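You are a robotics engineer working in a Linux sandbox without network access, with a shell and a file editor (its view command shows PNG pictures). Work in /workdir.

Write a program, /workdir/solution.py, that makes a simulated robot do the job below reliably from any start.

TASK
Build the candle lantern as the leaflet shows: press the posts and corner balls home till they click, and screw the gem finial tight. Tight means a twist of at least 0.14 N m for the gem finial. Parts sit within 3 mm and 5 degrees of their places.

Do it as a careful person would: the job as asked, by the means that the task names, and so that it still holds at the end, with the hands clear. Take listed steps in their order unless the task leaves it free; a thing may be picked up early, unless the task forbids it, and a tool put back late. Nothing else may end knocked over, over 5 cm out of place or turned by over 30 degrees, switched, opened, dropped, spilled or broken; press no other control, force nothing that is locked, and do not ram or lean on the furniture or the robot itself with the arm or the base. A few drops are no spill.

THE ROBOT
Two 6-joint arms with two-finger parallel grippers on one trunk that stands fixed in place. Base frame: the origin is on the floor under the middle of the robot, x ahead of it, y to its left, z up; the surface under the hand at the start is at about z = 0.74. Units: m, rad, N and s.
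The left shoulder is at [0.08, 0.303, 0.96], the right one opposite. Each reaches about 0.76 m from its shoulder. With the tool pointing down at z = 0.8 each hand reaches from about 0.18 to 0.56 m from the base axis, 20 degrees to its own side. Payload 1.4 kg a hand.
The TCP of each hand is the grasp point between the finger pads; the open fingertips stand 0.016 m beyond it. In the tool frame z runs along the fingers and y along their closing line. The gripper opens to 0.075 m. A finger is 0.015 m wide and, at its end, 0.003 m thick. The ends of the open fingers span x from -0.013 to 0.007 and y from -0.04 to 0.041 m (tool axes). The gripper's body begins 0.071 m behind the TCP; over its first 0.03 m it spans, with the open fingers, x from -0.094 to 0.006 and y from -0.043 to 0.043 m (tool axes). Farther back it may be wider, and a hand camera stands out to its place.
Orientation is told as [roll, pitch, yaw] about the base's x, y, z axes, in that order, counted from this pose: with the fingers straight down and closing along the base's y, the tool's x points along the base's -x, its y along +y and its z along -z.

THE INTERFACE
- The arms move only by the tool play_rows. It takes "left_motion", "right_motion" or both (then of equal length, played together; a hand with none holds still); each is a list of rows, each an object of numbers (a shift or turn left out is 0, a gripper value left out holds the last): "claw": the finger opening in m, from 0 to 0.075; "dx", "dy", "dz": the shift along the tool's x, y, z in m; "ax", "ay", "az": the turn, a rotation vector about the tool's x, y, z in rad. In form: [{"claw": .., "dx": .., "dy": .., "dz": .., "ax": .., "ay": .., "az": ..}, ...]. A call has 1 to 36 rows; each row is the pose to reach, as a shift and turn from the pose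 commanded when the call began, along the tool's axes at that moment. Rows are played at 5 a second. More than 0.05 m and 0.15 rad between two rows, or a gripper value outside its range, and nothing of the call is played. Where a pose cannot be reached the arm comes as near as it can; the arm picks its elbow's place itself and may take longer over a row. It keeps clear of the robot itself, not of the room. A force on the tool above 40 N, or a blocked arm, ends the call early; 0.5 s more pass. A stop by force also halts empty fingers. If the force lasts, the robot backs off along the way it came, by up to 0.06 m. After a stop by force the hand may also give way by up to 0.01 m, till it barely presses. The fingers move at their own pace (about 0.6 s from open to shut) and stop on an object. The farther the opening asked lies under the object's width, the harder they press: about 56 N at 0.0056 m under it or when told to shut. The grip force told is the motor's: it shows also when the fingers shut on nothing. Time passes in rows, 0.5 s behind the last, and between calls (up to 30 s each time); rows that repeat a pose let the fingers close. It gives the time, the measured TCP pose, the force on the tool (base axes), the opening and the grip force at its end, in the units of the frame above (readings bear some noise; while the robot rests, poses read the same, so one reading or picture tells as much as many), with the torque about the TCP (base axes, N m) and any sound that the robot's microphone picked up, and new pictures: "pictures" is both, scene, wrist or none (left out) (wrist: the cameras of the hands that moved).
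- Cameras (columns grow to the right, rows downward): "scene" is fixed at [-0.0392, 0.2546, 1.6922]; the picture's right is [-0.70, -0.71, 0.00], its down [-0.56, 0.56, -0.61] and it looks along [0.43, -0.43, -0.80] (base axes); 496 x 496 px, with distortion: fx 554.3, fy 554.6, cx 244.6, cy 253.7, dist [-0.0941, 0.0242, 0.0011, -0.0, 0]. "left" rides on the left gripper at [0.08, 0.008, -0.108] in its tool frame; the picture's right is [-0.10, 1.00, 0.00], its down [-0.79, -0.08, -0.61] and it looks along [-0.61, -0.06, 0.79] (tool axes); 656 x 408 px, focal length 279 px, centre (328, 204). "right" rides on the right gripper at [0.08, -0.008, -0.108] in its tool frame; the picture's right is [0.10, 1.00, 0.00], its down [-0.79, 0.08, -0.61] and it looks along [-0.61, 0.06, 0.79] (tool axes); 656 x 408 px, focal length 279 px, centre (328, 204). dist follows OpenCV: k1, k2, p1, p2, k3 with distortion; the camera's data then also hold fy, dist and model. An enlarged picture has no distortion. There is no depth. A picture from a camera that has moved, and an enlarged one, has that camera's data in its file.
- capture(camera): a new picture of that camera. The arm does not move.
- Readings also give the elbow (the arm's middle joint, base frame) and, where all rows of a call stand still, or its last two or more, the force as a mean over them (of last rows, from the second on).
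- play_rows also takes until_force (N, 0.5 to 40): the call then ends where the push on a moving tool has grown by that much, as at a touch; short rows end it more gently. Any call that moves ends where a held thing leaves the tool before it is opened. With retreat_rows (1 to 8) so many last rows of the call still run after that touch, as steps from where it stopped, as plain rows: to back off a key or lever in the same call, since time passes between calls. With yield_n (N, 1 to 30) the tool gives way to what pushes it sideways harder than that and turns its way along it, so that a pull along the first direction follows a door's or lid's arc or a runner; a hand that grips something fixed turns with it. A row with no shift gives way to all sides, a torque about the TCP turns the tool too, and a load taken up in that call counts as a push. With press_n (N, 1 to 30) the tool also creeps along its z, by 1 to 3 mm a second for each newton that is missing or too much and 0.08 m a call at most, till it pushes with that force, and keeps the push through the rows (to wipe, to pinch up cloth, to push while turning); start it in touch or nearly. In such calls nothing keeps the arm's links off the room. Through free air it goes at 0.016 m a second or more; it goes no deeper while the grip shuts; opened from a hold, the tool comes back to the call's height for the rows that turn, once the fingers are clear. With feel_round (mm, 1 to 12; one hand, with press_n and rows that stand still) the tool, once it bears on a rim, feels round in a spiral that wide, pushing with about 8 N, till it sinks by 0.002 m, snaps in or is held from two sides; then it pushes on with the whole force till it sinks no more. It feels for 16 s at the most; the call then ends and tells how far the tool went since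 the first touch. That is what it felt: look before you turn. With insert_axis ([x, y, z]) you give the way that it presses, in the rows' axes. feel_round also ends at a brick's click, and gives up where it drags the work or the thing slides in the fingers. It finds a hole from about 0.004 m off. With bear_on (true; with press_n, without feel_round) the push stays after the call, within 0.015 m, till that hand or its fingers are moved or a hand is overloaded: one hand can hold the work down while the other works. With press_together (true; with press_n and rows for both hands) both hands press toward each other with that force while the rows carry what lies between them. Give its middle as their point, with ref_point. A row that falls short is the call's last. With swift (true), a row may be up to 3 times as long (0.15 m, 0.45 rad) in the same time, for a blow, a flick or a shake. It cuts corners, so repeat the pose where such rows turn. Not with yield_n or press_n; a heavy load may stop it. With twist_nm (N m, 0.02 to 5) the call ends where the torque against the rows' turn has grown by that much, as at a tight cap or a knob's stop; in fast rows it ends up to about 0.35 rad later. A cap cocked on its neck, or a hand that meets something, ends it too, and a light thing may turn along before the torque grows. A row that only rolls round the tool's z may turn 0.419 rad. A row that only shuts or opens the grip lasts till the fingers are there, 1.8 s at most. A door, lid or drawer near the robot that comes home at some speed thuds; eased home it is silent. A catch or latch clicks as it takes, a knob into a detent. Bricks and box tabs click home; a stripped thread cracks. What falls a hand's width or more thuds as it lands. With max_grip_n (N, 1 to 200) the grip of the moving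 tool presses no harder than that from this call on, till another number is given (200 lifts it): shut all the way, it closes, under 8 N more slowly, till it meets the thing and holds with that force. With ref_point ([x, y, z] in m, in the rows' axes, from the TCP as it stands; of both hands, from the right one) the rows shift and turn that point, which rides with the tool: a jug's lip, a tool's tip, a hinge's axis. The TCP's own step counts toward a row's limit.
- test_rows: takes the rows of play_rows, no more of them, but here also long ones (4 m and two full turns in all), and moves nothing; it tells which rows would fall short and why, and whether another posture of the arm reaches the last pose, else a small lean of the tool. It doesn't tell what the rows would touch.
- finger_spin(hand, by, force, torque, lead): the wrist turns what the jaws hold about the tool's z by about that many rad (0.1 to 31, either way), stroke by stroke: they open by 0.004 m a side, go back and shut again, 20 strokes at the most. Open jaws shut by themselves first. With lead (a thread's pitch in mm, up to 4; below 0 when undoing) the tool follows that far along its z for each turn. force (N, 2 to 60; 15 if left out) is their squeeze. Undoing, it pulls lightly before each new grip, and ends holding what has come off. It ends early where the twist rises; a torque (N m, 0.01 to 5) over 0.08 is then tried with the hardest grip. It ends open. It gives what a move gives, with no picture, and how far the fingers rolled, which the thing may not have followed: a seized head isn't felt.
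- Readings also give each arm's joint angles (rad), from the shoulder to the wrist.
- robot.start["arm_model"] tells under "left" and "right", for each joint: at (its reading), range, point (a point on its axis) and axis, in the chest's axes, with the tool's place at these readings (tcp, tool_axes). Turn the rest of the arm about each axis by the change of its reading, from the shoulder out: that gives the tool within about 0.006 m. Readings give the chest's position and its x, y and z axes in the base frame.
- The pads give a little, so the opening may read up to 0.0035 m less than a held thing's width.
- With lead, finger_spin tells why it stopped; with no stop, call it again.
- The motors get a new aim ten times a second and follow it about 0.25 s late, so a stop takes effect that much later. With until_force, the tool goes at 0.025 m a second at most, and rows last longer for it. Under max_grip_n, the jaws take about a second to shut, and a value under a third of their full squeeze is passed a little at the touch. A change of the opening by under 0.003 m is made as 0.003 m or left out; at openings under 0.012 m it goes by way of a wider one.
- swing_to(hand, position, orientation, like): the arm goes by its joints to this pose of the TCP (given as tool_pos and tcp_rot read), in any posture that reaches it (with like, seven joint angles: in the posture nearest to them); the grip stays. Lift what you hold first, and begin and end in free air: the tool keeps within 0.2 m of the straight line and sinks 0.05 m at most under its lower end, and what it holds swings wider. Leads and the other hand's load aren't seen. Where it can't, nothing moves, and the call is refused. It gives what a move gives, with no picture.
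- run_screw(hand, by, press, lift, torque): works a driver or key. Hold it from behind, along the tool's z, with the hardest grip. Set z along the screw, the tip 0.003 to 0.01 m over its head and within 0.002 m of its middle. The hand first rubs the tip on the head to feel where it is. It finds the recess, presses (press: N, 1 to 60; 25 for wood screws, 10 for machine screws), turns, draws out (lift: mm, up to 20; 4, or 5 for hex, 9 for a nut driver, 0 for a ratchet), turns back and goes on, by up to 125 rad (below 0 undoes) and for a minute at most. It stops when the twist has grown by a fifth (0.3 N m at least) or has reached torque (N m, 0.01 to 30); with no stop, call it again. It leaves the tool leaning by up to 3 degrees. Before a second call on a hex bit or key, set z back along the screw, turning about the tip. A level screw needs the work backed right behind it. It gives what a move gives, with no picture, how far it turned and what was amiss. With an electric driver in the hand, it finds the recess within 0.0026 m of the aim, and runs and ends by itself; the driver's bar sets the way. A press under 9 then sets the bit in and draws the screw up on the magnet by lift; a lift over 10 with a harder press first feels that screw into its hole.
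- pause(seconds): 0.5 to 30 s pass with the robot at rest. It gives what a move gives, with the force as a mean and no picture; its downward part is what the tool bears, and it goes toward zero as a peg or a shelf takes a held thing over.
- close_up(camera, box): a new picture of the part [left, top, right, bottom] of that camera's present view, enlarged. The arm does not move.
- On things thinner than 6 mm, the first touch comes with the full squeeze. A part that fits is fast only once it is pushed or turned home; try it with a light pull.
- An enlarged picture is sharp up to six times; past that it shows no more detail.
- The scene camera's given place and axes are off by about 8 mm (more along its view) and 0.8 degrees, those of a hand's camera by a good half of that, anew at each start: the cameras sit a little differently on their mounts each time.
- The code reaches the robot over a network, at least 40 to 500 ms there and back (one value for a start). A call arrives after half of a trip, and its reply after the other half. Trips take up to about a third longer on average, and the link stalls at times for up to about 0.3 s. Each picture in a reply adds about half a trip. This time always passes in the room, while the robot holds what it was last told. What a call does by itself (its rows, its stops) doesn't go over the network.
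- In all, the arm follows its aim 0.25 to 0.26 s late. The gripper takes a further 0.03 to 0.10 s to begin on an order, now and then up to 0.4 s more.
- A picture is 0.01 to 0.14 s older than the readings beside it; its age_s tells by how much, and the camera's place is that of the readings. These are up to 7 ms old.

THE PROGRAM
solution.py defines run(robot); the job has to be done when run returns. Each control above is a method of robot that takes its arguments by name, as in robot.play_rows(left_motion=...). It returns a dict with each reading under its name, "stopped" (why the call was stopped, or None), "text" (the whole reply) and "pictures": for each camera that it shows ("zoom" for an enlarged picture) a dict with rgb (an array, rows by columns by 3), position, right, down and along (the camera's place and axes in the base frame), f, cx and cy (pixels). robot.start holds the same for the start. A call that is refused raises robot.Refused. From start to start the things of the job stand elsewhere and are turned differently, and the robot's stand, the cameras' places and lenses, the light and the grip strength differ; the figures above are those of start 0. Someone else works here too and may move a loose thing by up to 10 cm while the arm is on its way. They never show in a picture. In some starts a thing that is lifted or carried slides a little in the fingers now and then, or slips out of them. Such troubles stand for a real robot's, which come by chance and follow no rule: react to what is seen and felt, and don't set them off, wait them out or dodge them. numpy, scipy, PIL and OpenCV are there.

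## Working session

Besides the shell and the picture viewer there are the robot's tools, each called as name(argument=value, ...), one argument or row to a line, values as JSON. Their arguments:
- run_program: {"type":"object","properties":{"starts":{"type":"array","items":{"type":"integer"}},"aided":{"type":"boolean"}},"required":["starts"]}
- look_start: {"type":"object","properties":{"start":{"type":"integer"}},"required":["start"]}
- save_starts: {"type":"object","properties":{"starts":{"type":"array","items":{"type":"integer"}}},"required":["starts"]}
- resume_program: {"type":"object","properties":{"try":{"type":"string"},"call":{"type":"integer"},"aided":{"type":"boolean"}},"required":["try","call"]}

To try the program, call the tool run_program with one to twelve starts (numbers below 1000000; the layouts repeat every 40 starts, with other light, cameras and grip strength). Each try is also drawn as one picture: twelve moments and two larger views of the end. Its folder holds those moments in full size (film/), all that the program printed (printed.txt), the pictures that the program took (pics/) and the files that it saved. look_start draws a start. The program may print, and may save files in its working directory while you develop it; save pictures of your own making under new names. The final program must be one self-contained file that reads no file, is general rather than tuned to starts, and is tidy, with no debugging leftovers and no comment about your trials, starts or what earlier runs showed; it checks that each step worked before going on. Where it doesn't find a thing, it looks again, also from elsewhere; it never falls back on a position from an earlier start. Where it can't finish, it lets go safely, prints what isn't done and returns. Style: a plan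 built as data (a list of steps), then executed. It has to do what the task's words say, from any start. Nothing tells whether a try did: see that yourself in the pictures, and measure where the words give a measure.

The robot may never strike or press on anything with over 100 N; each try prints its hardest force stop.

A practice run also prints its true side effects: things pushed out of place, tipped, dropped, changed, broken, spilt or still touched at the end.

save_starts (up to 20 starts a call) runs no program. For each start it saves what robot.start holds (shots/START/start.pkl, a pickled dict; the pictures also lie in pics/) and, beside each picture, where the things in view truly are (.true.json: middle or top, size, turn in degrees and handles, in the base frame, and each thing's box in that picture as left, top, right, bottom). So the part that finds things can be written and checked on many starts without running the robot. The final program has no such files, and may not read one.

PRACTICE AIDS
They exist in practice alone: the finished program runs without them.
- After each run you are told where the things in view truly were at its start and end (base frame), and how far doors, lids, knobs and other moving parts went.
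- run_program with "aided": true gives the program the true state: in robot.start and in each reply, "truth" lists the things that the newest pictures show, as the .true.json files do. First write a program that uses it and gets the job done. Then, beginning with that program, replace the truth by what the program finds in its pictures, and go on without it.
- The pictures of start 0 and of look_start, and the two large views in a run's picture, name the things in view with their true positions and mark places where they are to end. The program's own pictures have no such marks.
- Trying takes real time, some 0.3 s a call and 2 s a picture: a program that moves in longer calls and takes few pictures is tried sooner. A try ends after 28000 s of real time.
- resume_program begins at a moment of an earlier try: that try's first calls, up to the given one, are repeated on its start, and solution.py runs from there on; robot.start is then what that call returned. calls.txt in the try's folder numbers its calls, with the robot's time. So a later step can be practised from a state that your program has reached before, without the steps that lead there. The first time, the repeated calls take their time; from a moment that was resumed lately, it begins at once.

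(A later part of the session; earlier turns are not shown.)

```bash
cd /workdir; cat src/i_station.py; cat dev/hook.py dev/m2.py dev/lg.sh
```

```text
# ---------------------------------------------------------------------------
# The work station: getting about, looking and searching
# ---------------------------------------------------------------------------

KIT = {"plinth": PLINTH, "rack": FULL_RACK, "frame": FRAME, "roof": ROOF, "cup": CUP, "candle": CANDLE, "finial": FINIAL,
       **{f"ball {n}": BALL for n in (1, 2, 3, 4)}, "tray": TRAY, **{f"post {n}": POST for n in (1, 2, 3, 4)},
       "mirror": MIRROR, **{f"pane {n}": PANE for n in (1, 2, 3)}}
LEAFLET = Shape().solid([(x, y, z) for y in (-900, 900) for x, z in ((155, 0), (293, 260), (400, 0), (400, 260))])
UNSEEN = Shape().solid(box_corners((160, 700), (-900, 900), (740, 880))).add(LEAFLET, pose((0.33, 0, TABLE)))
TABLE_SPOTS = np.array(list(itertools.product(np.arange(0.13, 0.66, 0.02), np.arange(-0.8, 0.7, 0.02), (TABLE + 0.015,))))
ON_TABLE = spread(np.array([2.5, 2.5, 0.1]) * MM, np.array([0.05, 0.05, 2.5]) * DEG)
PUSHED = spread(np.array([20, 20, 1]) * MM, np.array([0.4, 0.4, 12]) * DEG)
LOOSE = spread(2.5 * MM, 3 * DEG)
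IN_SEAT = spread(0.4 * MM, 1.2 * DEG)
SURE = {FULL_RACK: 0.46, RACK: 0.45, TRAY: 0.5, BALL: 0.45, PLINTH: 0.52, FINIAL: 0.52}

# What is left of a body that is no longer seen: where it was, and what may still stand there.
Trace = collections.namedtuple("Trace", "parent middle ghosts")
# One way to do a thing: what it costs, the arm, the tool poses that it takes, and what else belongs to it.
Choice = collections.namedtuple("Choice", "cost arm tools details")


def untold(camera, body, shift, angle):
    """A spread of about this much in what a view tells little of: how a pane that is seen edge-on lies in its own plane,
    and how a ball leans whose hole does not show, unless that alters its outline."""
    T = body.pose()
    sight = unit(T[:3, 3] - camera.pose()[:3, 3])
    if body.kind is BALL and sight @ T[:3, 2] < 0.2:
        return block_diag(np.zeros((3, 3)), np.eye(3) - np.outer(sight, sight) * (sight @ T[:3, 2] > -0.2)) * (20 * angle) ** 2
    edgewise = body.kind in (MIRROR, PANE) and abs(sight @ T[:3, 1]) < 0.25
    return edgewise * both(T) @ spread(shift * (X + Z), angle * Y) @ both(T).T


class Station:
    def __init__(self, robot):
        self.robot, self.rng = robot, np.random.default_rng(0)
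        self.start_afresh()

    def start_afresh(self):
        """Takes nothing as known but where each camera sees its own fingers."""
        self.belief, reply = Belief(), self.robot.pause(seconds=0.5)
        self.arms = [Arm(self.robot, self.belief, name, reply) for name in ("right", "left")]
        self.bodies = {name: Body(self.belief, kind, name) for name, kind in KIT.items()}
        self.plinth, self.rack, self.stocked = self.bodies["plinth"], self.bodies["rack"], False
        self.gold = [[] for _ in PANE_SLOTS]    # how golden the pane in each slot has looked so far
        self.lost, self.aim, self.shunned = {}, None, []
        self.front = math.inf   # the table is known to reach this near to the robot
        for arm in self.arms:
            arm.grip(14 * MM)
            self.look(arm, [arm])

    def other(self, arm):
        return self.arms[arm is self.arms[0]]

    def located(self):
        return [body for body in self.bodies.values() if body.root().parent]

    def missing(self):
        return [body for body in self.bodies.values() if not body.parent]

    def holder(self):
        return next((arm for arm in self.arms if arm.held), None)

    def lose(self, body, why="is not where it should be"):
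        """Gives up where a body is; it will be searched for around there."""
        ghosts = [(thing.shape, thing.pose()) for thing in self.located() if body in thing.line()]
        T, parent, body.parent = body.pose(), body.parent, None
        middle = moved(T, body.kind.middle)
        if parent in self.arms:
            parent.held, parent, ghosts, body.T = None, None, [], T
        self.lost[body] = Trace(parent, middle, ghosts)
        raise Trouble(f"the {body.name} {why}")

    # Getting about

    def room(self, arm=None, without=(), other_at=None):
        """What stands on the table; for a given arm also the other arm, where it is or with its tool at a pose."""
        things = [(body.shape, body.pose()) for body in self.located()
                  if body not in without and body.root().parent is self.belief]
        things += [ghost for trace in self.lost.values() for ghost in trace.ghosts]
        things.append((LEAFLET, pose(self.rack.T[:3, 3])) if self.rack.parent else (UNSEEN, np.eye(4)))
        other = arm and self.other(arm)
        return Room(things, other and other.obstacle(other.pose() if other_at is None else other_at), self.shunned)

    def travel(self, arm, T, claw=None):
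        """Takes the tool to T along a free path; where the robot will not follow it, along one farther from the other arm."""
        self.aim = arm.chain, T
        if arm.chain.solve(T)[1] < -0.05:
            raise Trouble(f"the place is out of the {arm.name} arm's reach")
        room = self.room(arm)
        early = claw if room.clearance(arm.chain, arm.posture()[None], arm.spheres(claw))[0] > 0 else None
        for room.wariness in (2.4, 2.4, 5, 1):
            path = room.path(arm.chain, arm.posture(), arm.chain.solve(T)[0], arm.spheres(early), self.rng)
            if path and arm.swing([arm.joints_for(arm.chain.tool(q))[0] for q in path], early):
                raise Trouble(f"the {arm.name} arm was stopped ({arm.reply['stopped']})")
            if np.linalg.norm(gap(T, arm.pose()) * (1, 1, 1, 0.05, 0.05, 0.05)) < 16 * MM:
                return arm.grip(claw) if claw != early else None
            log("NOT THERE", path and len(path), gap(T, arm.pose()) / U, arm.q, arm.joints_for(T), arm.reply[arm.name + "_joint angles"])
        raise Trouble(f"the {arm.name} arm finds no way to its place")

    def park(self, arm, first=True):
        """Takes the arm to its own side; if its way is barred, the other arm goes before it."""
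        side = np.sign(arm.chain.base[1])
        T = tool_pose((0.23, 0.54 * side, 1.0), 0.9 * side)
        try:
            if np.linalg.norm(gap(T, arm.pose())[:3]) > 0.05:
                self.travel(arm, T)
        except Trouble:
            if not first:
                raise
            for mover in (self.other(arm), arm):
                self.park(mover, False)

    def choose(self, choices, tries=30):
        """The cheapest choice that the robot agrees to, if any; a refusal also counts against the choices like it."""
        choices = [choice for choice in choices if choice.cost < NEVER]
        costs, ends = np.array([choice.cost for choice in choices]), np.array([choice.tools[-1] for choice in choices])
        for _ in range(min(tries, len(choices))):
            best = costs.argmin()
            _, arm, tools, _ = choices[best]
            if not self.other(arm).held:
                self.park(self.other(arm))
            if arm.reaches(tools):
                return choices[best]
            costs += 2 * likeness(ends, tools[-1]) * [choice.arm is arm for choice in choices]
            costs[best] = math.inf

    # Looking

    def screens(self, camera, body, T=None):
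        """All that may stand between a camera and a body."""
        eye = camera.pose()[:3, 3]
        middle, radius = (body.pose()[:3, 3], 0.05) if body in self.arms else (
            moved(body.pose() if T is None else T, body.kind.middle), body.kind.radius)
        screens = [(arm.shape, arm.pose(), (0.8 if arm.camera is camera else 2) * MM)
                   for arm in self.arms if arm is not body and np.linalg.norm(arm.pose()[:3, 3] - eye) < 0.45]
        screens.append((STAND, np.eye(4), 0))
        for thing in self.located():
            centre = moved(thing.pose(), thing.kind.middle)
            nearest = eye + (middle - eye) * np.clip((centre - eye) @ (middle - eye) / np.sum((middle - eye) ** 2), 0, 1)
            if thing is not body and np.linalg.norm(centre - nearest) < radius + thing.kind.radius and thing.kind is not TRAY:
                screens.append((thing.shape, thing.pose(), -MM if thing is getattr(body, "parent", None) else 0.6 * MM))
        return screens

    def learn(self, camera, body, fit):
        """Takes a fit into the belief; a body that is not where it was thought to be has shifted."""
        if body.kind is BALL and fit.T[:3, 2] @ body.pose()[:3, 2] < 0.97:
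            body.T = pose(body.T[:3, 3], (inv(body.parent.pose()) @ fit.T)[:3, :3])
            body.loosen(spread(0, 10 * DEG))
        sight = fit.T[:3, 3] - camera.pose()[:3, 3]
        bias = spread(0.1 * MM, 0.15 * DEG) + block_diag(0.004 ** 2 * np.outer(sight, sight), np.zeros((3, 3)))
        soften = np.linalg.inv(np.eye(6) + fit.info @ (bias + untold(camera, body, 2 * MM, 2 * DEG)))
        info, pull = soften @ fit.info, soften @ (fit.info @ gap(fit.T, body.pose()) + fit.pull)
        for looser in (1, 4, 25, 0):
            H, cov = self.belief.relation(body, camera)
            weighed = np.linalg.solve(np.eye(6) + info @ cov, pull)
            fit.surprise = weighed @ cov @ weighed
            if fit.surprise < 22 or not looser or body in self.arms:
                break
            for shifted in {body, body.root()}:
                shifted.loosen(looser * shifted.play)
        self.belief.update(H, info, pull)

    def measure(self, camera, picture, body, strict=False):
        """Fits a body to the picture near where it is expected. None if it is out of sight, else whether it is there."""
        cov, screens = 3 * self.belief.relation(body, camera)[1] + spread(0.5 * MM, 0.5 * DEG), self.screens(camera, body)
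        play = np.zeros((6, 6))
        for link in {body, body.root()} if body not in self.arms else ():
            outer = carry(link.pose(), body.pose()) @ both(link.parent.pose())
            play += outer @ link.play @ outer.T
        sure = SURE.get(body.kind, 0.56)
        stiffness = untold(camera, body, 0.4 / MM, 0.6 / DEG)
        near, far = (np.linalg.inv(np.linalg.inv(cov + more * play) + stiffness) for more in (1, 12))
        fit = fit_part(picture, camera.pose(), body, body.pose(), near, screens)
        if fit.support < sure + 0.1 and fit.seen > 0.12:
            farther = fit_part(picture, camera.pose(), body, body.pose(), far, screens)
            fit = farther if farther.support > max(sure, fit.support + 0.08) else fit
        self.fit = fit  #dev
        if fit.seen < (0.4 if strict and fit.support < 0.7 else 0.22 if body.kind in (MIRROR, PANE) else 0.12):
            return None
        astray = np.linalg.norm(gap(fit.T, body.pose())[:3]) > 15 * MM
        if astray and (self.ends_match(camera, picture, fit.T) < 0.1 if body.kind is RACK
                       else fit.seen < 0.3 and fit.support < sure + 0.2):
            return None
        there = bool(fit.support > sure - (0 if strict or astray else 0.12))
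        if there:
            self.learn(camera, body, fit)
        return there

    def look(self, arm, *groups, strict=False):
        """One close picture for each group of bodies; tells for each body what measure does."""
        seen = {}
        for group in groups:
            points = [moved(body.pose(), np.vstack(body.shape.corners[:2] + body.shape.corners[4:6] if body in self.arms
                                                   else body.shape.corners)) for body in group]
            picture = arm.camera.shoot(np.vstack(points), 4.5)
            for body in group:
                seen[body] = self.measure(arm.camera, picture, body, strict)
        return seen

    # Searching

    def vacant(self, spots):
        """Whether a thing that is still missing could lie at each spot."""
        free = np.all((spots[:, :2] > TABLE_SPOTS[0, :2]) & (spots[:, :2] < TABLE_SPOTS[-1, :2]), axis=1)
        for body in self.located():
            if body.parent is self.belief and body.kind not in (RACK, TRAY):
                free &= np.linalg.norm(spots - moved(body.T, body.kind.middle), axis=1) > max(0.6 * body.kind.radius, 18 * MM)
        return free & (LEAFLET.distance(spots - self.rack.T[:3, 3]) > 0 if self.rack.parent else True)

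    def underlying(self, spots):
        """Whether the tray of the loose parts could have its middle at each spot."""
        parts = [body.T[:2, 3] for body in self.located() if body.parent is self.belief and body.kind not in FLAT]
        return np.linalg.norm(spots[:, :2] - np.mean(parts or [(0, 0)], axis=0), axis=1) < 0.15 * (len(parts) > 3)

    def ends_match(self, camera, picture, T):
        """How much better the ends of the mat suit the rack at T than one place along, where it looks much the same."""
        points = moved(T, MAT_ENDS.reshape(-1, 3))
        slate = picture.share(SLATE, picture.project(moved(inv(camera.pose()), points))[:, None])
        votes = ((slate - 0.35) * camera.covers(camera.parent.pose()[None], points, 2)[0]).reshape(4, -1).mean(1)
        return min(votes[0] - votes[1], votes[2] - votes[3])

    def examine(self, camera, wide, body, guess):
        """The best fit of a missing body to a close picture of a place, over all the ways that it can lie."""
        kind, middle = body.kind, moved(guess, body.kind.middle)
        picture, guesses = wide, [guess]
        if kind.radius < 0.12:
            picture = camera.shoot(middle + 1.2 * kind.radius * np.vstack([np.eye(3), -np.eye(3)]))
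            near = sightings(picture, camera.pose(), kind, kind.rests,
                             lambda spots: np.linalg.norm(spots - middle, axis=1) < 8 * MM + 0.25 * kind.radius)
            guesses = [T for _, T in near[:2 * len(kind.rests)]] or guesses
        if kind is FULL_RACK:
            guesses = [max((guess @ pose(places * RACK_PITCH * MM * X) for places in (0, -1, 1)),
                           key=lambda T: self.ends_match(camera, wide, T))]
        J = camera.jacobian()[3:5]
        askew, sight = math.sqrt(np.trace(J @ self.belief.cov @ J.T)), middle - camera.pose()[:3, 3]
        lean = math.hypot(askew, (0.5 if kind in FLAT else 9) * DEG)
        cov = spread(2 * MM + 0.02 * kind.radius, (lean, lean, 6 * DEG))
        cov[:3, :3] += np.outer(sight, sight) * (0.02 ** 2 + askew ** 2)
        screens = self.screens(camera, body, guess)
        fits = [(fit_part(picture, camera.pose(), body, T, cov, screens, 2), T) for T in guesses]
        fit, T = max(fits, key=lambda entry: entry[0].evidence)
        if kind not in FLAT and 0.35 < fit.support < 0.7:
            fit, T = max((fit, T), (fit_part(picture, camera.pose(), body, fit.T, cov, screens, 2), fit.T),
                         key=lambda entry: entry[0].evidence)
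        T = min([T] + [T @ echo for echo in kind.echoes], key=lambda place: np.linalg.norm(gap(fit.T, place)[:3]))
        self.picture, self.fit = picture, fit  #dev
        fit.colour = picture.share(kind.tint, picture.project(moved(inv(camera.pose()) @ fit.T, kind.core)))
        return fit, T, picture

    def identify(self, camera, wide, bodies, rests):
< truncated lines 254-271 >
... for R in QUARTERS), key=lambda quarter: abs(yaw_of(inv(body.T) @ T @ quarter)))
                    T, fit = T @ same, fit_part(picture, camera.pose(), body, fit.T @ same, IN_SEAT, ())
                lean = (0.05 if flat else 8) * DEG
                body.put(self.belief, T, spread((0.05, 0.05, (0.1 if flat else 5) * MM), (lean, lean, 15 * DEG)),
                         ON_TABLE if flat else LOOSE)
                self.learn(camera, body, fit)
                if kind is FULL_RACK:
                    body.kind = RACK
                    for post, hole in zip([post for post in self.missing() if post.kind is POST], POST_HOLES):
                        post.put(body, hole, IN_SEAT)
                if not bodies:
                    return

    def look_again(self, arm, wide, body):
        """A body that seemed gone may be found at its old place from another side, or near it with all that it bears."""
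        (body.parent, middle, ghosts), before, camera = self.lost[body], body.T, arm.camera
        shown = body in self.located() and camera.lens.shows(moved(inv(camera.pose()), middle), 40)
        found = shown and self.look(arm, [body], strict=True)[body]
        if shown and not found and len(ghosts) > 1 and body.parent is self.belief:
            whole = functools.reduce(lambda shape, ghost: shape.add(ghost[0], inv(ghosts[0][1]) @ ghost[1]), ghosts, Shape())
            fingers = [(arm.shape, arm.pose(), MM)]
            fit = max((fit_shape([wide], camera.pose(), whole, nudged(before, np.r_[x, y, 0, 0, 0, 0]), PUSHED, fingers)
                       for x, y in itertools.product((-0.05, 0, 0.05), repeat=2)), key=lambda entry: entry.evidence)
            log("WHOLE", fit.support, fit.seen, gap(fit.T, before) / U)
            body.T = nudged(before, gap(fit.T, before) * (1, 1, 0, 0, 0, 1))
            body.loosen(ON_TABLE)
            found = self.look(arm, [body], strict=True)[body]
        if found:
            del self.lost[body]
        else:
            body.parent, body.T = None, before

    def stock_rack(self, camera, picture):
        """The rack's slots hold the panes; the golden one is the mirror."""
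        for slot, shares in zip(PANE_SLOTS, self.gold):
            border = moved(self.rack.T @ slot, PANE.core)
            border = border[camera.covers(camera.parent.pose()[None], border, 10)[0]]
            if len(border) > len(PANE.core) / 2:
                shares.append(picture.share(GOLD, picture.project(moved(inv(camera.pose()), border))))
        gold = np.array([np.mean(shares or [0]) * math.sqrt(min(map(len, self.gold))) for shares in self.gold])
        self.stocked = np.sort(gold)[-1] > 1.5 * np.sort(gold)[-2] + 0.35
        panes = [body for body in self.bodies.values() if body.kind in (MIRROR, PANE)]
        for pane, slot in zip(panes, np.argsort(-gold)) if self.stocked else ():
            pane.put(self.rack, PANE_SLOTS[slot], spread(np.array([0.5, 2, 0.3]) * MM, np.array([0.2, 2.5, 0.6]) * DEG))

    def find_front(self, arm, picture):
        """Follows the bright table top from the rack towards the robot, as far as this picture shows it."""
        xs = self.rack.T[0, 3] - np.arange(0.14, 0.3, 0.004)
        spots = np.array(list(itertools.product(xs, np.arange(-0.5, 0.4, 0.01), (TABLE,))))
        shown = arm.camera.covers(arm.pose()[None], spots).reshape(len(xs), -1)
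        bright = picture.share(TOP, picture.project(moved(inv(arm.camera.pose()), spots))[:, None]).reshape(len(xs), -1)
        top = (bright * shown).sum(1) > np.maximum(7, 0.4 * shown.sum(1))
        self.front = min(self.front, xs[np.argmin(np.r_[top[2:], False]) + 1])

    def settle(self, body):
        """A loose thing rests on the table or on a mat; at a mat's edge it is at least no lower than the table."""
        T = body.pose()
        corners = moved(T, body.kind.corners)
        ground = Room([(mat.shape, mat.T) for mat in self.located() if mat.kind in (RACK, TRAY)]).heights(corners)[:, 0]
        above = corners[:, 2] - ground.min()
        if body.parent is self.belief and -15 * MM < above.min() < 7 * MM * (np.ptp(ground) < MM):
            H = body.jacobian()[2:3] + np.cross(corners[above.argmin()] - T[:3, 3], UP) @ body.jacobian()[3:]
            info = np.array([[(1.2 * MM) ** -2]])
            self.belief.update(H, info, info[0] * -above.min())

    def viewpoints(self, arm, spots=TABLE_SPOTS, most=200):
        """Tool poses high over the table, and how well each shows each of the spots."""
        side, draw = np.sign(arm.chain.base[1]), self.rng.uniform
        tools = np.array([tool_pose(arm.chain.base * [1, 1, 0] + turn(UP * swing) @ (draw(0.2, 0.42), 0, draw(0.97, 1.05)),
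                                    swing + draw(-1.8, 1.8), draw(-0.45, 0.2))
                          for swing in side * draw(-1.2, 1.0, 900)])
        tools = tools[self.room().costs(arm.chain, tools, arm.spheres(), least=18 * MM) < 2][:most]
        distances = np.linalg.norm(spots - (tools @ arm.camera.T)[:, None, :3, 3], axis=-1)
        return [(arm, T) for T in tools], arm.camera.covers(tools, spots) * np.clip(2.6 - 4.5 * distances, 0, 1)

    def visit(self, arm, T):
        """Takes a wide picture from a viewpoint, if the arm can go there, and measures the large bodies in it."""
        self.park(self.other(arm))
        if arm.reaches([T]):
            self.travel(arm, T, None if arm.opening < 20 * MM else 14 * MM)
            wide = arm.camera.shoot()
            for body in self.located():
                if body.kind in FLAT:
                    self.measure(arm.camera, wide, body, strict=True)
            return wide

    def calibrate(self, step):
        """Each camera looks at the plinth in postures that differ much, which shows how the arms truly stand. If one
        misses it, some earlier sighting may have been false."""
        for arm in self.arms:
            views, shown = self.viewpoints(arm, moved(self.plinth.pose(), skin(PLINTH)), None)
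            postures, novelty = arm.chain.solve(np.array([T for _, T in views]))[0] * (2, 3, 2, 2, 2, 1), 1
            for _ in range(3):
                best = (shown.mean(1) ** 3 * novelty).argmax()
                novelty = np.minimum(novelty, np.linalg.norm(postures - postures[best], axis=1) / 3)
                if self.visit(*views[best]) and self.look(arm, [self.plinth], strict=True)[self.plinth] is False:
                    self.start_afresh()
                    raise Trouble("the cameras do not agree where the plinth is")
        return True

    def search(self, wanted):
        """Looks from one place after another till the wanted bodies are found."""
        if not wanted:
            return
        views, shown = zip(*(self.viewpoints(arm) for arm in self.arms if not arm.held))
        views, shown = sum(views, []), np.vstack(shown)
        eyes = np.array([(T @ arm.camera.T)[:3, 3] for arm, T in views])
        chances = 0.1 + np.exp(-np.sum((TABLE_SPOTS - (0.4, -0.12, TABLE)) ** 2 / np.array([0.2, 0.5, 1]) ** 2, axis=1))
        for trace in self.lost.values():
            chances += 30 * np.exp(-np.sum((TABLE_SPOTS - trace.middle)[:, :2] ** 2, axis=1) / 0.13 ** 2)
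        for _ in range(16):
            if all(body.parent for body in wanted):
                return
            if self.rack.parent and not self.stocked:
                chances += np.linalg.norm(TABLE_SPOTS - moved(self.rack.T, RACK.middle), axis=1) < 0.12
            best = (shown @ (chances * self.vacant(TABLE_SPOTS))).argmax()
            arm, T = views[best]
            chances *= 1 - 0.75 * shown[best]
            shown[np.linalg.norm(eyes - eyes[best], axis=1) < 0.07] *= 0.4
            wide = self.visit(arm, T)
            if not wide:
                continue
            for body in list(self.lost):
                self.look_again(arm, wide, body)
            for kind in dict.fromkeys(body.kind for body in self.missing()):
                bodies = [body for body in self.missing() if body.kind is kind]
                if kind is MIRROR and self.rack.parent and not self.stocked:
                    self.stock_rack(arm.camera, wide)
                elif bodies and (self.rack.parent or kind in (PLINTH, FULL_RACK)) and (self.stocked or kind is not PANE):
                    self.identify(arm.camera, wide, bodies, 1 if kind is FINIAL else None)
            if self.rack.parent:
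                self.find_front(arm, wide)
                log("FRONT", self.front / MM, (self.rack.T[0, 3] - self.front) / MM)
        self.bodies = {name: body for name, body in self.bodies.items() if body.parent or body.kind is not TRAY}
        unfound = [body.name for body in wanted if body in self.missing()]
        if unfound:
            raise Trouble("cannot find the " + ", ".join(unfound))

# ======================= development hook =======================
import pickle,time,io,sys,os,traceback
np.set_printoptions(suppress=True,linewidth=200,precision=2)
U=np.array([MM]*3+[DEG]*3)
LOG=open('log.txt','w');STATE=dict(n=0,pic=0,t=0);T00=time.process_time()
import resource
def log(*a):
    m=resource.getrusage(resource.RUSAGE_SELF).ru_maxrss/1e3
    if m>STATE.get('mem',0)+15:STATE['mem']=m;a=a+('MEM %.0f'%m,)
    print('[%d %.0f %.0fs]'%(STATE['n'],STATE['t'],time.process_time()-T00),*a,file=LOG,flush=True)
def brief(r):
    o=[]
    for h in('left','right'):
        if STATE.get('hand')in(h,'both') and h+'_force' in r:o.append('F%s T%s w%.1f'%(np.round(r[h+'_force'],0),np.round(r[h+'_torque'],2),r[h+'_opening']*1e3))
    ex={k:v for k,v in r.items() if not k.startswith(('left','right','chest')) and k not in('text','t','pictures','truth') and v}
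    return ' '.join(o)+' '+(str(ex) if ex else '')
class Cap(BaseException):pass
class Spy:
    def __init__(s,r):s.r=r;s.start=r.start;s.Refused=r.Refused
    def __getattr__(s,n):
        f=getattr(s.r,n)
        def g(**k):
            if STATE['n']>STATE.get('cap',2600):raise Cap()
            STATE['n']+=1;r=f(**k);STATE['t']=r.get('t',STATE['t']);STATE['hand']=k.get('hand') or ('left' if 'left_motion' in k else 'right')
            if r.get('truth'):STATE['truth']=r['truth']
            if n=='test_rows':
                if 'every row is in reach' not in r['text']:log('test_rows',r['text'][:260].replace('\n',' '))
            elif n not in('capture','close_up'):
                rows=k.get('left_motion')or k.get('right_motion')or[]
                log(n,STATE['hand'][0],len(rows),np.array([rows[-1].get(x,0) for x in ROW_KEYS])/U if rows else'',{a:b for a,b in k.items() if'motion'not in a and b!=200}or'',brief(r))
                if 'out of reach' in r['text']:log('   SHORT',[l for l in r['text'].split('\n') if 'out of reach' in l][0][:220])
                if r.get('stopped'):log('   TEXT',' | '.join(l for l in r['text'].split('\n') if not l.startswith(('left','right','chest','t:')))[:500])
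            return r
        return g
def overlay(S,camera,pic,body,fit,tag):
    if not SAVE:return
    im=(255*(pic.rgb[:,:,::-1]/255.)**.85).astype(np.uint8)
    if fit.T is not None:
        o=Outline(pic,camera,body.shape,fit.T,STATE['screens'],1200)
        for u in o.pixels:cv2.circle(im,tuple(np.int32(u*16)),9,(0,0,255),-1,cv2.LINE_AA,4)
    cv2.putText(im,tag,(4,400),0,.55,(0,255,0),2)
    os.makedirs('o',exist_ok=True);cv2.imwrite('o/%04d_%s.jpg'%(STATE['n'],getattr(body,'name','').replace(' ','')),im,[cv2.IMWRITE_JPEG_QUALITY,85])
SAVE=True
def wrap(cls,name):
    f=getattr(cls,name)
    def d(g):setattr(cls,name,lambda *a,**k:g(f,*a,**k));return g
    return d
@wrap(Station,'screens')
def _(f,*a,**k):STATE['screens']=f(*a,**k);return STATE['screens']
@wrap(Station,'measure')
def _(f,S,camera,pictures,body,*a,**k):
    C=camera.pose();before=inv(C)@body.pose();r=f(S,camera,pictures,body,*a,**k);fit=S.fit
    d=gap(C@inv(camera.pose())@body.pose(),C@before)/U
    log('  measure',camera.name[0],body.name,r,'sup %.2f seen %.2f surp %.0f'%(fit.support,fit.seen,getattr(fit,'surprise',-1)),'moved',np.round(d,1),'z%.1f'%(pictures.f/279))
    if r is not None:overlay(S,C,pictures,body,fit,'%d %s %.2f'%(STATE['n'],body.name,fit.support))
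    return r
@wrap(Station,'examine')
def _(f,S,camera,wide,body,guess):
    fit,T,pic=f(S,camera,wide,body,guess)
    log('  examine',body.name,'sup %.2f seen %.2f col %.2f'%(fit.support,fit.seen,fit.colour),np.round(moved(fit.T,body.kind.middle),3),'tilt %.0f/%.0f'%(tilt_of(fit.T)/DEG,tilt_of(T)/DEG))
    overlay(S,camera.pose(),S.picture,body,fit,'%d ?%s %.2f c%.2f'%(STATE['n'],body.name,fit.support,fit.colour))
    return fit,T,pic
KINDS={n:v for n,v in globals().items() if isinstance(v,Kind)}
def report(S):
    for b in S.located():
        T=b.pose();log('   ',b.name,getattr(b.parent,'name','room'),np.round(moved(T,b.kind.middle)*1e3,1),'yaw %.0f tilt %.0f'%(yaw_of(T)/DEG,tilt_of(T)/DEG))
def checkpoint(S,tag):
    class P(pickle.Pickler):
        def persistent_id(s,o):
            if isinstance(o,Spy):return'robot'
            if isinstance(o,Kind):return[n for n,v in KINDS.items() if v is o][0]
            if isinstance(o,type) and globals().get(o.__name__)is o and o.__module__==Station.__module__:return o.__name__
    keep={k:S.__dict__.pop(k) for k in('fit','picture') if k in S.__dict__}
    with open('ck%04d.pkl'%STATE['n'],'wb') as f:P(f).dump((S,STATE['n']))
    S.__dict__.update(keep);log('CHECKPOINT',tag)
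def restore(robot,path):
    class Un(pickle.Unpickler):
        def persistent_load(s,i):return robot if i=='robot' else globals()[i]
    S,STATE['n']=Un(open(path,'rb')).load();return S
RESUME=None;UPTO=99
def FIX(S):pass
def run(robot):
    spy=Spy(robot);S=None;troubles=[]
    global log
    log0=log
    def log(*a):
        log0(*a)
        if a[0]=='TROUBLE':troubles.append('%d %s'%(STATE['n'],str(a[3])[:48].replace('the ','')))
    try:
        if RESUME:
            S=restore(spy,RESUME if isinstance(RESUME,str) else RESUME(robot));FIX(S)
        else:
            S=Builder(spy);S.done=0
        STATE['S']=S
        while S.done<min(UPTO,len(PLAN)):
            step=PLAN[S.done];checkpoint(S,step.name)
            carry_out(S,step);S.done+=1
        checkpoint(S,'end')
    except Trouble as e:print('STOP',step.name,e)
    except Cap:print('CAP',step.name)
    except Exception:log(traceback.format_exc());print(traceback.format_exc()[-500:])
    STATE['cap']=STATE['n']+200
    try:report(S);withdraw(S)
    except (Exception,Cap):log(traceback.format_exc());print(traceback.format_exc()[-300:])
    print('calls',STATE['n'],'done',S.done,'; '.join(troubles)[:400])
#!/bin/bash
# lg.sh RUN START [from] [to] [grep -v pattern]
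f=/workdir/runs/$(printf %03d $1)_start$2/log.txt; [ -f $f ] || f=$(ls /workdir/runs/$(printf %03d $1)_*/log.txt | head -1)
awk -v a=${3:-0} -v b=${4:-99999} '{if(substr($1,1,1)=="["){n=substr($1,2)+0} if(n>=a&&n<=b)print}' $f | sed -E 's/^\[([0-9]+) [0-9]+ [0-9]+s\]/\1/; s/ +/ /g; s/play_rows/pl/; s/measure/m/' | grep -Ev "${5:-^$}" | cut -c1-${W:-170}
```

```bash
cd /workdir; W=150 dev/lg.sh 43 92 604 700 'examine|FRONT' | head -110; sed -n 250,275p src/i_station.py; cat src/c_parts.py | sed -n 95,202p
```

```text
604 m l pane 2 None sup 0.00 seen 0.00 surp -1 moved [-0. 0. 0. 0. 0. 0.] z2.6
604 SEATED [True, None] [ 0. -0.04 0.01 -1.26 -0.15 0. ]
604 CHECKPOINT front lattice pane
605 pl r 13 [ 15.34 -290.43 -171.08 24.12 44.43 50.9 ] F[-0. 2. -2.] T[-0.06 -0.02 -0.08] w9.9 
606 FETCH pane 3 left cost 8.3 tilt 37 [-8.86 0. 79.68] slant -10
607 pl l 11 [ -77.05 188.02 -113.62 5.81 30.84 42.31] F[-8. 0. -1.] T[ 0.01 -0.01 0.06] w16.7 
608 m l rack True sup 0.81 seen 0.53 surp 6 moved [-2.6 2. 0.1 0.3 -0.1 0.1] z1.4
609 m l pane 3 True sup 0.68 seen 0.68 surp 3 moved [ 0.4 -0.6 -0.1 -0.1 -3.6 0. ] z2.0
610 m l left True sup 0.82 seen 1.00 surp 2 moved [-0.1 0.8 0.3 0. -0. 0. ] z2.6
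611 pl l 2 [ 2.12 -6.06 8.47 -3.75 -0.05 1.96] F[11. -2. 1.] T[-0.02 0.01 0.01] w16.7 
612 pl l 1 [-1.43 -0.01 1.09 -0.5 -0.03 0.17] F[ 4. -0. -0.] T[ 0. 0.01 -0.03] w16.7 
613 m l pane 3 True sup 0.68 seen 0.66 surp 2 moved [-1.9 -1.9 -1.3 -0. 0.1 -0.2] z1.9
614 m l left True sup 0.81 seen 1.00 surp 0 moved [-0. 0.3 0.1 -0. 0. 0. ] z2.6
615 pl l 7 [-4.64 0.16 54.93 0.07 0.33 -0.15] F[-6. 2. -1.] T[-0.01 -0.02 -0.01] w16.7 
616 pl l 1 [ 1.93 -0.65 2.75 0.2 0.16 0.05] F[-4. 2. -0.] T[-0.02 0.02 -0.01] w16.7 
617 pl l 2 [0. 0. 0. 0. 0. 0.] {'max_grip_n': 10} F[0. 0. 1.] T[ 0.06 0.09 -0.18] w6.8 
618 pl l 6 [-19.66 4.04 -28.82 0.37 0.26 -0.13] F[ 1. 1. -1.] T[ 0.03 0.12 -0.02] w2.6 
619 pl l 2 [0. 0. 0. 0. 0. 0.] F[-0. 1. -1.] T[ 0. 0. -0.01] w2.0 
620 m l pane 3 True sup 0.68 seen 0.56 surp 0 moved [ 0.1 -1. -0.1 -0.7 0.1 -0.1] z1.5
621 m l pane 3 True sup 0.68 seen 0.57 surp 0 moved [ 0. -0.1 0. -0.1 -0. 0. ] z1.5
621 PLACE costs [1000000.88 1000000.88]
621 REGRASP direct 1000000.9 down 1000000.0 over 1000006.1 [-0.57 0. -0.82]
623 pl l 10 [ 147.81 -166.99 -138.68 16.81 33.62 16.05] F[ 2. -1. -0.] T[-0.09 -0.04 -0.02] w2.0 
624 m l pane 3 True sup 0.85 seen 0.56 surp 0 moved [-0.1 -0.5 -0.5 -0.4 0. -0. ] z1.5
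625 pl l 3 [ 2.11 -7.03 17.56 1.95 0.52 0.03] F[ 2. -1. 0.] T[-0.04 0.04 0.03] w2.0 
626 pl l 5 [-0.47 1.25 24.11 0.38 -0.12 -0.11] F[-0. -1. 5.] T[-0.04 0.06 0.02] w2.0 
627 pl l 2 [-0.1 0.18 3.39 0. -0. 0. ] F[-2. -1. 7.] T[-0.05 0.09 0. ] w2.0 
628 pl l 13 [ 0.76 -0.55 -8.5 0.19 0.12 0.05] F[ 0. -1. 2.] T[-0.01 0.02 0. ] w2.0 
628 DOWN [-0.24 0.85 -1.08 0.22 0.15 0.02]
629 pl l 2 [0. 0. 0. 0. 0. 0.] F[-1. 0. 0.] T[-0.02 -0.02 -0.01] w9.9 
630 pl l 9 [ 1.77 -4.03 -70.73 0.02 0.3 0.03] F[-0. -0. -1.] T[-0.04 -0.05 -0.03] w9.9 
631 m l pane 3 True sup 0.64 seen 0.72 surp 13 moved [ 49.2 -12.8 -1. -2.3 -8.9 14. ] z2.0
632 FETCH pane 3 left cost 3.0 tilt 17 [-8.2 0. 78.53] slant 0
633 pl l 6 [ 16.1 39.91 -1.39 -11.88 -13.84 -13.35] F[-1. -1. 2.] T[ 0.01 0.08 -0.05] w16.1 
634 m l pane 3 False sup 0.17 seen 0.71 surp -1 moved [-0. -0. 0. 0. 0. 0.] z2.2
635 m l left True sup 0.75 seen 1.00 surp 0 moved [ 0. -0.2 -0.2 0. -0. -0. ] z2.6
636 pl l 1 [ 0.54 -2.99 5.61 0.78 -0.56 -0.55] F[ 1. -0. 0.] T[ 0.02 0.04 -0.02] w16.1 
636 TROUBLE front lattice pane : the pane 3 is not where it should be
638 pl l 15 [-128.17 -48.05 -69.45 -5.37 17.13 -85.9 ] F[-2. 1. -2.] T[ 0. -0.03 -0.03] w16.1 
639 m l plinth True sup 0.80 seen 0.22 surp 1 moved [-0.8 1.1 -1.4 0.1 0.1 -0.1] z1.0
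639 m l rack True sup 0.76 seen 0.81 surp 5 moved [-2.5 -2.4 0.5 -0. 0.1 3.8] z1.0
639 m l tray None sup 0.69 seen 0.38 surp -1 moved [ 0. -0. 0. -0. -0. 0.] z1.0
640 m l pane 3 False sup 0.20 seen 0.94 surp -1 moved [ 0. 0. -0. 0. -0. 0.] z4.5 MEM 435
641 TROUBLE front lattice pane : the pane 3 is where no hand can take it
643 pl l 7 [ 78.17 149.67 7. -0.31 -5.17 -11.49] F[5. 0. 2.] T[0.06 0.01 0.08] w16.1 
644 m l plinth None sup 0.00 seen 0.00 surp -1 moved [ 0. -0. 0. 0. 0. 0.] z1.0
644 m l rack True sup 0.75 seen 0.94 surp 1 moved [ 0.2 1.8 0.1 -0. 0. 0.3] z1.0
644 m l tray None sup 0.00 seen 0.00 surp -1 moved [ 0. -0. 0. 0. -0. 0.] z1.0
645 m l pane 3 True sup 0.69 seen 1.00 surp 16 moved [-5.4 -7.3 10.8 -5.6 -1.5 -1.2] z3.7
645 TROUBLE front lattice pane : the pane 3 is where no hand can take it
647 pl l 12 [-69.07 -43.66 9.35 -7.02 2.19 -70.08] F[-4. -0. -1.] T[-0.04 -0.01 -0.06] w16.1 
648 m l plinth None sup 0.00 seen 0.00 surp -1 moved [-0. -0. 0. -0. 0. 0.] z1.0
648 m l rack None sup 0.68 seen 0.03 surp -1 moved [-0. 0. 0. -0. -0. 0.] z1.0
648 m l tray None sup 0.00 seen 0.00 surp -1 moved [ 0. 0. 0. 0. -0. 0.] z1.0
649 m l pane 3 True sup 0.65 seen 1.00 surp 6 moved [-1.1 0.5 -0.2 -0.2 0.9 0.1] z4.5
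649 TROUBLE front lattice pane : the pane 3 is where no hand can take it
649 plinth room [ 383.4 -189.2 752.5] yaw 3 tilt 0
649 rack room [492.4 78.5 757.6] yaw 3 tilt 0
649 frame room [ 554.8 -380.5 757.8] yaw -1 tilt 0
649 roof room [ 579. -628.4 765.9] yaw -24 tilt 0
649 cup plinth [ 382.6 -188.8 771.5] yaw 18 tilt 0
649 candle cup [ 382.2 -188.6 796.8] yaw -102 tilt 0
649 finial room [ 327.7 -555.1 751.2] yaw 164 tilt 127
649 ball 1 room [ 435.4 -418.8 754.5] yaw 0 tilt 1
649 ball 2 room [ 453.6 -485.1 754.8] yaw 0 tilt 0
649 ball 3 room [ 434.9 -538.8 755.1] yaw -0 tilt 0
649 ball 4 room [129.2 666.3 764. ] yaw -0 tilt 0
649 tray room [ 506.8 -432.7 756. ] yaw -1 tilt 0
649 post 1 plinth [ 431.1 -137. 808.5] yaw -88 tilt 0
649 post 2 plinth [ 435.5 -237. 808.5] yaw 2 tilt 0
649 post 3 plinth [ 331.2 -141.4 808.5] yaw 93 tilt 0
649 post 4 plinth [ 336. -241.4 808.2] yaw 92 tilt 0
649 mirror plinth [ 434.1 -186.7 808.8] yaw 93 tilt 0
649 pane 1 plinth [ 380. -139.4 808.9] yaw 4 tilt 0
649 pane 2 plinth [ 385.5 -238.5 808.7] yaw 3 tilt 1
650 pl l 10 [-173.56 211.32 -2.66 1.39 7.13 25.47] F[-0. 0. -2.] T[0.07 0. 0.04] w16.1 
        fit.colour = picture.share(kind.tint, picture.project(moved(inv(camera.pose()) @ fit.T, kind.core)))
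        return fit, T, picture

    def identify(self, camera, wide, bodies, rests):
        """Looks in a picture for missing bodies of one kind."""
        kind = bodies[0].kind
        allowed = self.underlying if kind is TRAY else self.vacant
        for score, guess in sightings(wide, camera.pose(), kind, kind.rests[:rests], allowed)[:len(bodies) + 3]:
            middle = moved(guess, kind.middle)[None]
            hidden = any(shape.hides(moved(inv(T), camera.pose()[:3, 3]), moved(inv(T), middle), 2 * MM)[0]
                         for shape, T, _ in self.screens(camera, bodies[0], guess)) and kind.radius < 0.12
            if score < 0.3 or hidden or not allowed(middle)[0]:
                continue
            fit, T, picture = self.examine(camera, wide, bodies[0], guess)
            enough = 0.4 if kind is FULL_RACK or kind is TRAY and fit.support > 0.74 else 0.58
            if (fit.support > SURE.get(kind, 0.6) and fit.seen > enough and allowed(moved(fit.T, kind.middle)[None])[0]
                    and fit.colour > (0.4 if kind is TRAY or fit.support > 0.84 else 0.65)
                    and (kind is not FULL_RACK or self.ends_match(camera, wide, fit.T) > 0.1)):
                body, flat = bodies.pop(0), kind in FLAT
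                self.lost.pop(body, None)
                if kind is PLINTH:
                    same = min((pose(R=R) for R in QUARTERS), key=lambda quarter: abs(yaw_of(inv(body.T) @ T @ quarter)))
                    T, fit = T @ same, fit_part(picture, camera.pose(), body, fit.T @ same, IN_SEAT, ())
                lean = (0.05 if flat else 8) * DEG
                body.put(self.belief, T, spread((0.05, 0.05, (0.1 if flat else 5) * MM), (lean, lean, 15 * DEG)),
                         ON_TABLE if flat else LOOSE)
    return Shape(6).box((-145, 145), (-128.5, 128.5), (0, 8), ribs=0).box((145, 151), (-128.5, 128.5), (0, 32), 0.3, 0, 0.3)


# A finger's sections: z, the x of its back edge, and the y of its inner and outer face.
FINGER = np.array([(16, -6.5, 0, 2.8), (-11, -30, 0.8, 7.6), (-25, -53, 1.7, 13.5), (-35, -95, 2.4, 17.6),
                   (-50, -95, 3, 24)])
FINGER_FRONT = 5.6


@functools.lru_cache(maxsize=None)
def hand_shape(opening):
    """The gripper at an opening in whole tenths of a mm; its edges are those that its own camera sees."""
    s = Shape()
    for side in (1, -1):
        def at(x, y, z):
            return x, side * (y + opening / 20), z
        for a, b, other, weight in (((0, 16), (2.8, 16), Z, 3), ((2.8, 16), (7.6, -11), side * Y, 1),
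                                    ((7.6, -11), (19.7, -40), side * Y, 1), ((0, 16), (0.8, -11), -side * Y, 0.3),
                                    ((0.8, -11), (2.7, -40), -side * Y, 0.3)):
            s.line(at(FINGER_FRONT, *a), at(FINGER_FRONT, *b), X, other, weight)
        s.line(at(-6.5, 0, 16), at(-30.3, 0.7, -12), -side * Y, Z - X)
        s.line(at(-6.5, 0, 16), at(FINGER_FRONT, 0, 16), -side * Y, Z)
        for pair in zip(FINGER, FINGER[1:]):
            s.solid([at(x, y, z) for z, back, *faces in pair for x in (back, FINGER_FRONT) for y in faces])
    half = max(46, opening / 20 + 24)
    s.solid(box_corners((-97, 8), (-half, half), (-85, -50))).solid(box_corners((-97, -10), (-33, 33), (-200, -85)))
    return s


@functools.lru_cache(maxsize=None)
def hand_hull(opening):
    """The gripper with its camera, at an opening in whole mm."""
    s = Shape().add(hand_shape(10 * opening), np.eye(4))
    return s.solid(box_corners((64, 104), (-22, 22), (-134, -92))).solid(box_corners((-10, 70), (-10, 10), (-140, -110)))


# Colours as ranges of warmth, (red - blue) / (red + blue), and of brightness relative to the table.
TEAL, GOLD, SLATE = (-1, -0.25, 0.15, 9), (0.36, 1, 0.2, 9), (-0.3, 0.04, 0.2, 0.95)
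PALE, GREY, TOP = (-0.12, 0.16, 0.66, 9), (-0.15, 0.15, 0.3, 9), (0.03, 1, 0.65, 9)


class Kind:
    """spins: how many turns about z look the same (0: round). rests: the tilt, height and roll of each way that it
    can lie. It is gripped along its y, where it is width thick, at one of the pinches (x, y, z, cost, and the hand's
    tilt unless that is free), with the fingertips reaching depth beyond. entry: how far above its seat it comes clear.
    drop: how far above its place it may be let go. echoes: the shifts at which it looks partly like itself. slants:
    how far the fingers may be askew to its faces when they take it."""

    def __init__(self, shape, spins, tint, rests=((0, 0),), width=0, pinches=(), depth=0, entry=0, leans=(0,),
                 twists=(0,), core=None, drop=0, echoes=(), slants=(0,)):
        self.shape, self.spins, self.tint, self.width, self.entry = shape, spins, tint, width * MM, entry * MM
        self.drop, self.stands, self.slants = drop * MM, rests[0][0] == 0, slants
        self.echoes = [pose(side * shift * MM) for shift in echoes for side in (1, -1)]
        self.deep = entry > 50                              # it slides a long way down between guides
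        self.narrowest = max(self.width - 3.5 * MM, MM)     # the least that the soft pads read when they hold it
        self.rests = [pose(UP * height * MM, turn(Y * tilt * DEG) @ turn(UP * sum(roll) * DEG))
                      for tilt, height, *roll in rests]
        self.corners = np.vstack(shape.corners)
        self.middle = (self.corners.min(0) + self.corners.max(0)) / 2
        self.radius = np.linalg.norm(self.corners - self.middle, axis=1).max()
        inside = np.random.default_rng(0).uniform(self.corners.min(0), self.corners.max(0), (2000, 3))
        self.core = inside[shape.distance(inside) < -MM][:30] if core is None else np.array(core) * MM
        self.turns = np.array([yawed(a) for a in np.linspace(0, 2 * math.pi, spins or 24, endpoint=False)])
        self.pad = np.array([-2, 0, FINGER[0, 0] - depth]) * MM
        self.top = max((pinch[2] * MM for pinch in pinches), default=0) + self.pad[2]
        ways = [(pinch, twist, tilt, lean) for pinch in pinches for twist in twists
                for tilt in pinch[4:] or range(-180, 180, 12) for lean in leans]
        self.grasps = np.array([yawed(twist * DEG) @ tool_pose(np.array(pinch[:3]) * MM, 0, tilt * DEG, lean * DEG)
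                                for pinch, twist, tilt, lean in ways]).reshape(-1, 4, 4) @ pose(-self.pad)
        self.awkward = np.array([pinch[3] + (lean / 22) ** 2 for pinch, _, _, lean in ways])

    def slanted(self, grasps, slant):
        return grasps @ pose(self.pad, turn(X * slant * DEG)) @ pose(-self.pad)

    def yaws(self, rest, step):
        """The turns about the vertical that are worth telling apart when it lies in this way."""
        upright = abs(rest[2, 2]) > 0.99
        span = {0: 0, 1: 40 * DEG}.get(self.spins, 2 * math.pi / max(self.spins, 1)) if upright else 2 * math.pi
        count = max(1, math.ceil(span / step))
        return (np.arange(count) - count // 2) * span / count


PANE_BORDER = [(x, 0, z) for x in range(-40, 41, 10) for z in (54, 74, 94) if abs(x) == 40 or z == 94]
PANE_PINCHES = [(0, 0, 86, 1), (-14, 0, 76, 0), (14, 0, 76, 0), (-26, 0, 86, 2), (26, 0, 86, 2)]
RING_PINCHES = [(0, 0, 23, 0, 0), (3, 0, 24.8, 2, 12), (3.6, 0, 26.4, 4, 24), (4, 0, 27.6, 6, 36), (3.4, 0, 28.6, 8, 48)]
PLINTH = Kind(plinth_shape(), 4, PALE, ((0, 0),), 63.8, RING_PINCHES, 2, 8, twists=range(0, 360, 15))
PLINTH.turns = PLINTH.turns[:1]     # it keeps its heading when it is moved
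CUP = Kind(cup_shape(), 0, GOLD, ((0, 0), (180, 24), (90, 26)), 52, [(0, 0, 18, 0)], 9, 5)
CANDLE = Kind(candle_shape(), 0, PALE, ((0, 0), (90, 19), (21, 3)), 38, [(0, 0, 33, 0), (0, 0, 14, 0.5)], 9, 21)
POST = Kind(post_shape(), 4, GREY, ((90, 9),), 18, [(0, 0, 78, 0), (0, 0, 89, 1), (0, 0, 45, 3)], 8, 10)
MIRROR, PANE = (Kind(pane_shape(), 2, tint, ((90, 1.5, 90),), 3, PANE_PINCHES, 10, 98, core=PANE_BORDER,
                     slants=range(-20, 21, 5)) for tint in (GOLD, GREY))
FRAME = Kind(frame_shape(), 4, PALE, ((0, 0),), 27, [(0, y, z, z / 2 - 4) for y in (50.5, -50.5) for z in (8, 10)], 5, 7,
             echoes=(27 * X, 27 * Y))
BALL = Kind(ball_shape(), 0, GREY, ((0, 9),), 23, [(0, 0, 0, 0)], 4.5, 8, (0, -14, 14, -28, 28), drop=2)
ROOF = Kind(roof_shape(), 4, (-0.12, 0.16, 0.45, 9), ((0, 6),), 30, [(0, 0, 31, 0)], 6, 7)
FINIAL = Kind(finial_shape(), 8, TEAL, ((0, 0), (180, 24), (90, 13), (124.2, 19.8), (47.4, 6.2)), 27.5, [(0, 0, 11, 0)], 6, 3)

POST_HOLES = [pose((x * MM, 0, 20 * MM)) for x in RACK_PLACES]
PANE_SLOTS = [pose((x * MM, 120 * MM, MAT), QUARTERS[1]) for x in RACK_PLACES]
TRAY = Kind(tray_shape(), 1, SLATE)
RACK = Kind(rack_shape(), 1, SLATE, core=list(itertools.product(range(-130, 131, 30), (-24, 30, 55, 178), (8,))))
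FULL_RACK = Kind(functools.reduce(lambda shape, hole: shape.add(POST.shape, hole), POST_HOLES, rack_shape()), 1, SLATE,
                 core=RACK.core / MM)
# Stretches along the open lanes of the rack's mat: inside its near end, past its far end, inside that, and before the near end.
MAT_ENDS = np.array([list(itertools.product(x + np.arange(-18, 19, 9), (-23, 28, 40, 52, 64, 178), (4,)))
                     for x in (-108, 185, 115, -176)]) * MM
FLAT = (PLINTH, TRAY, RACK, FULL_RACK)
```

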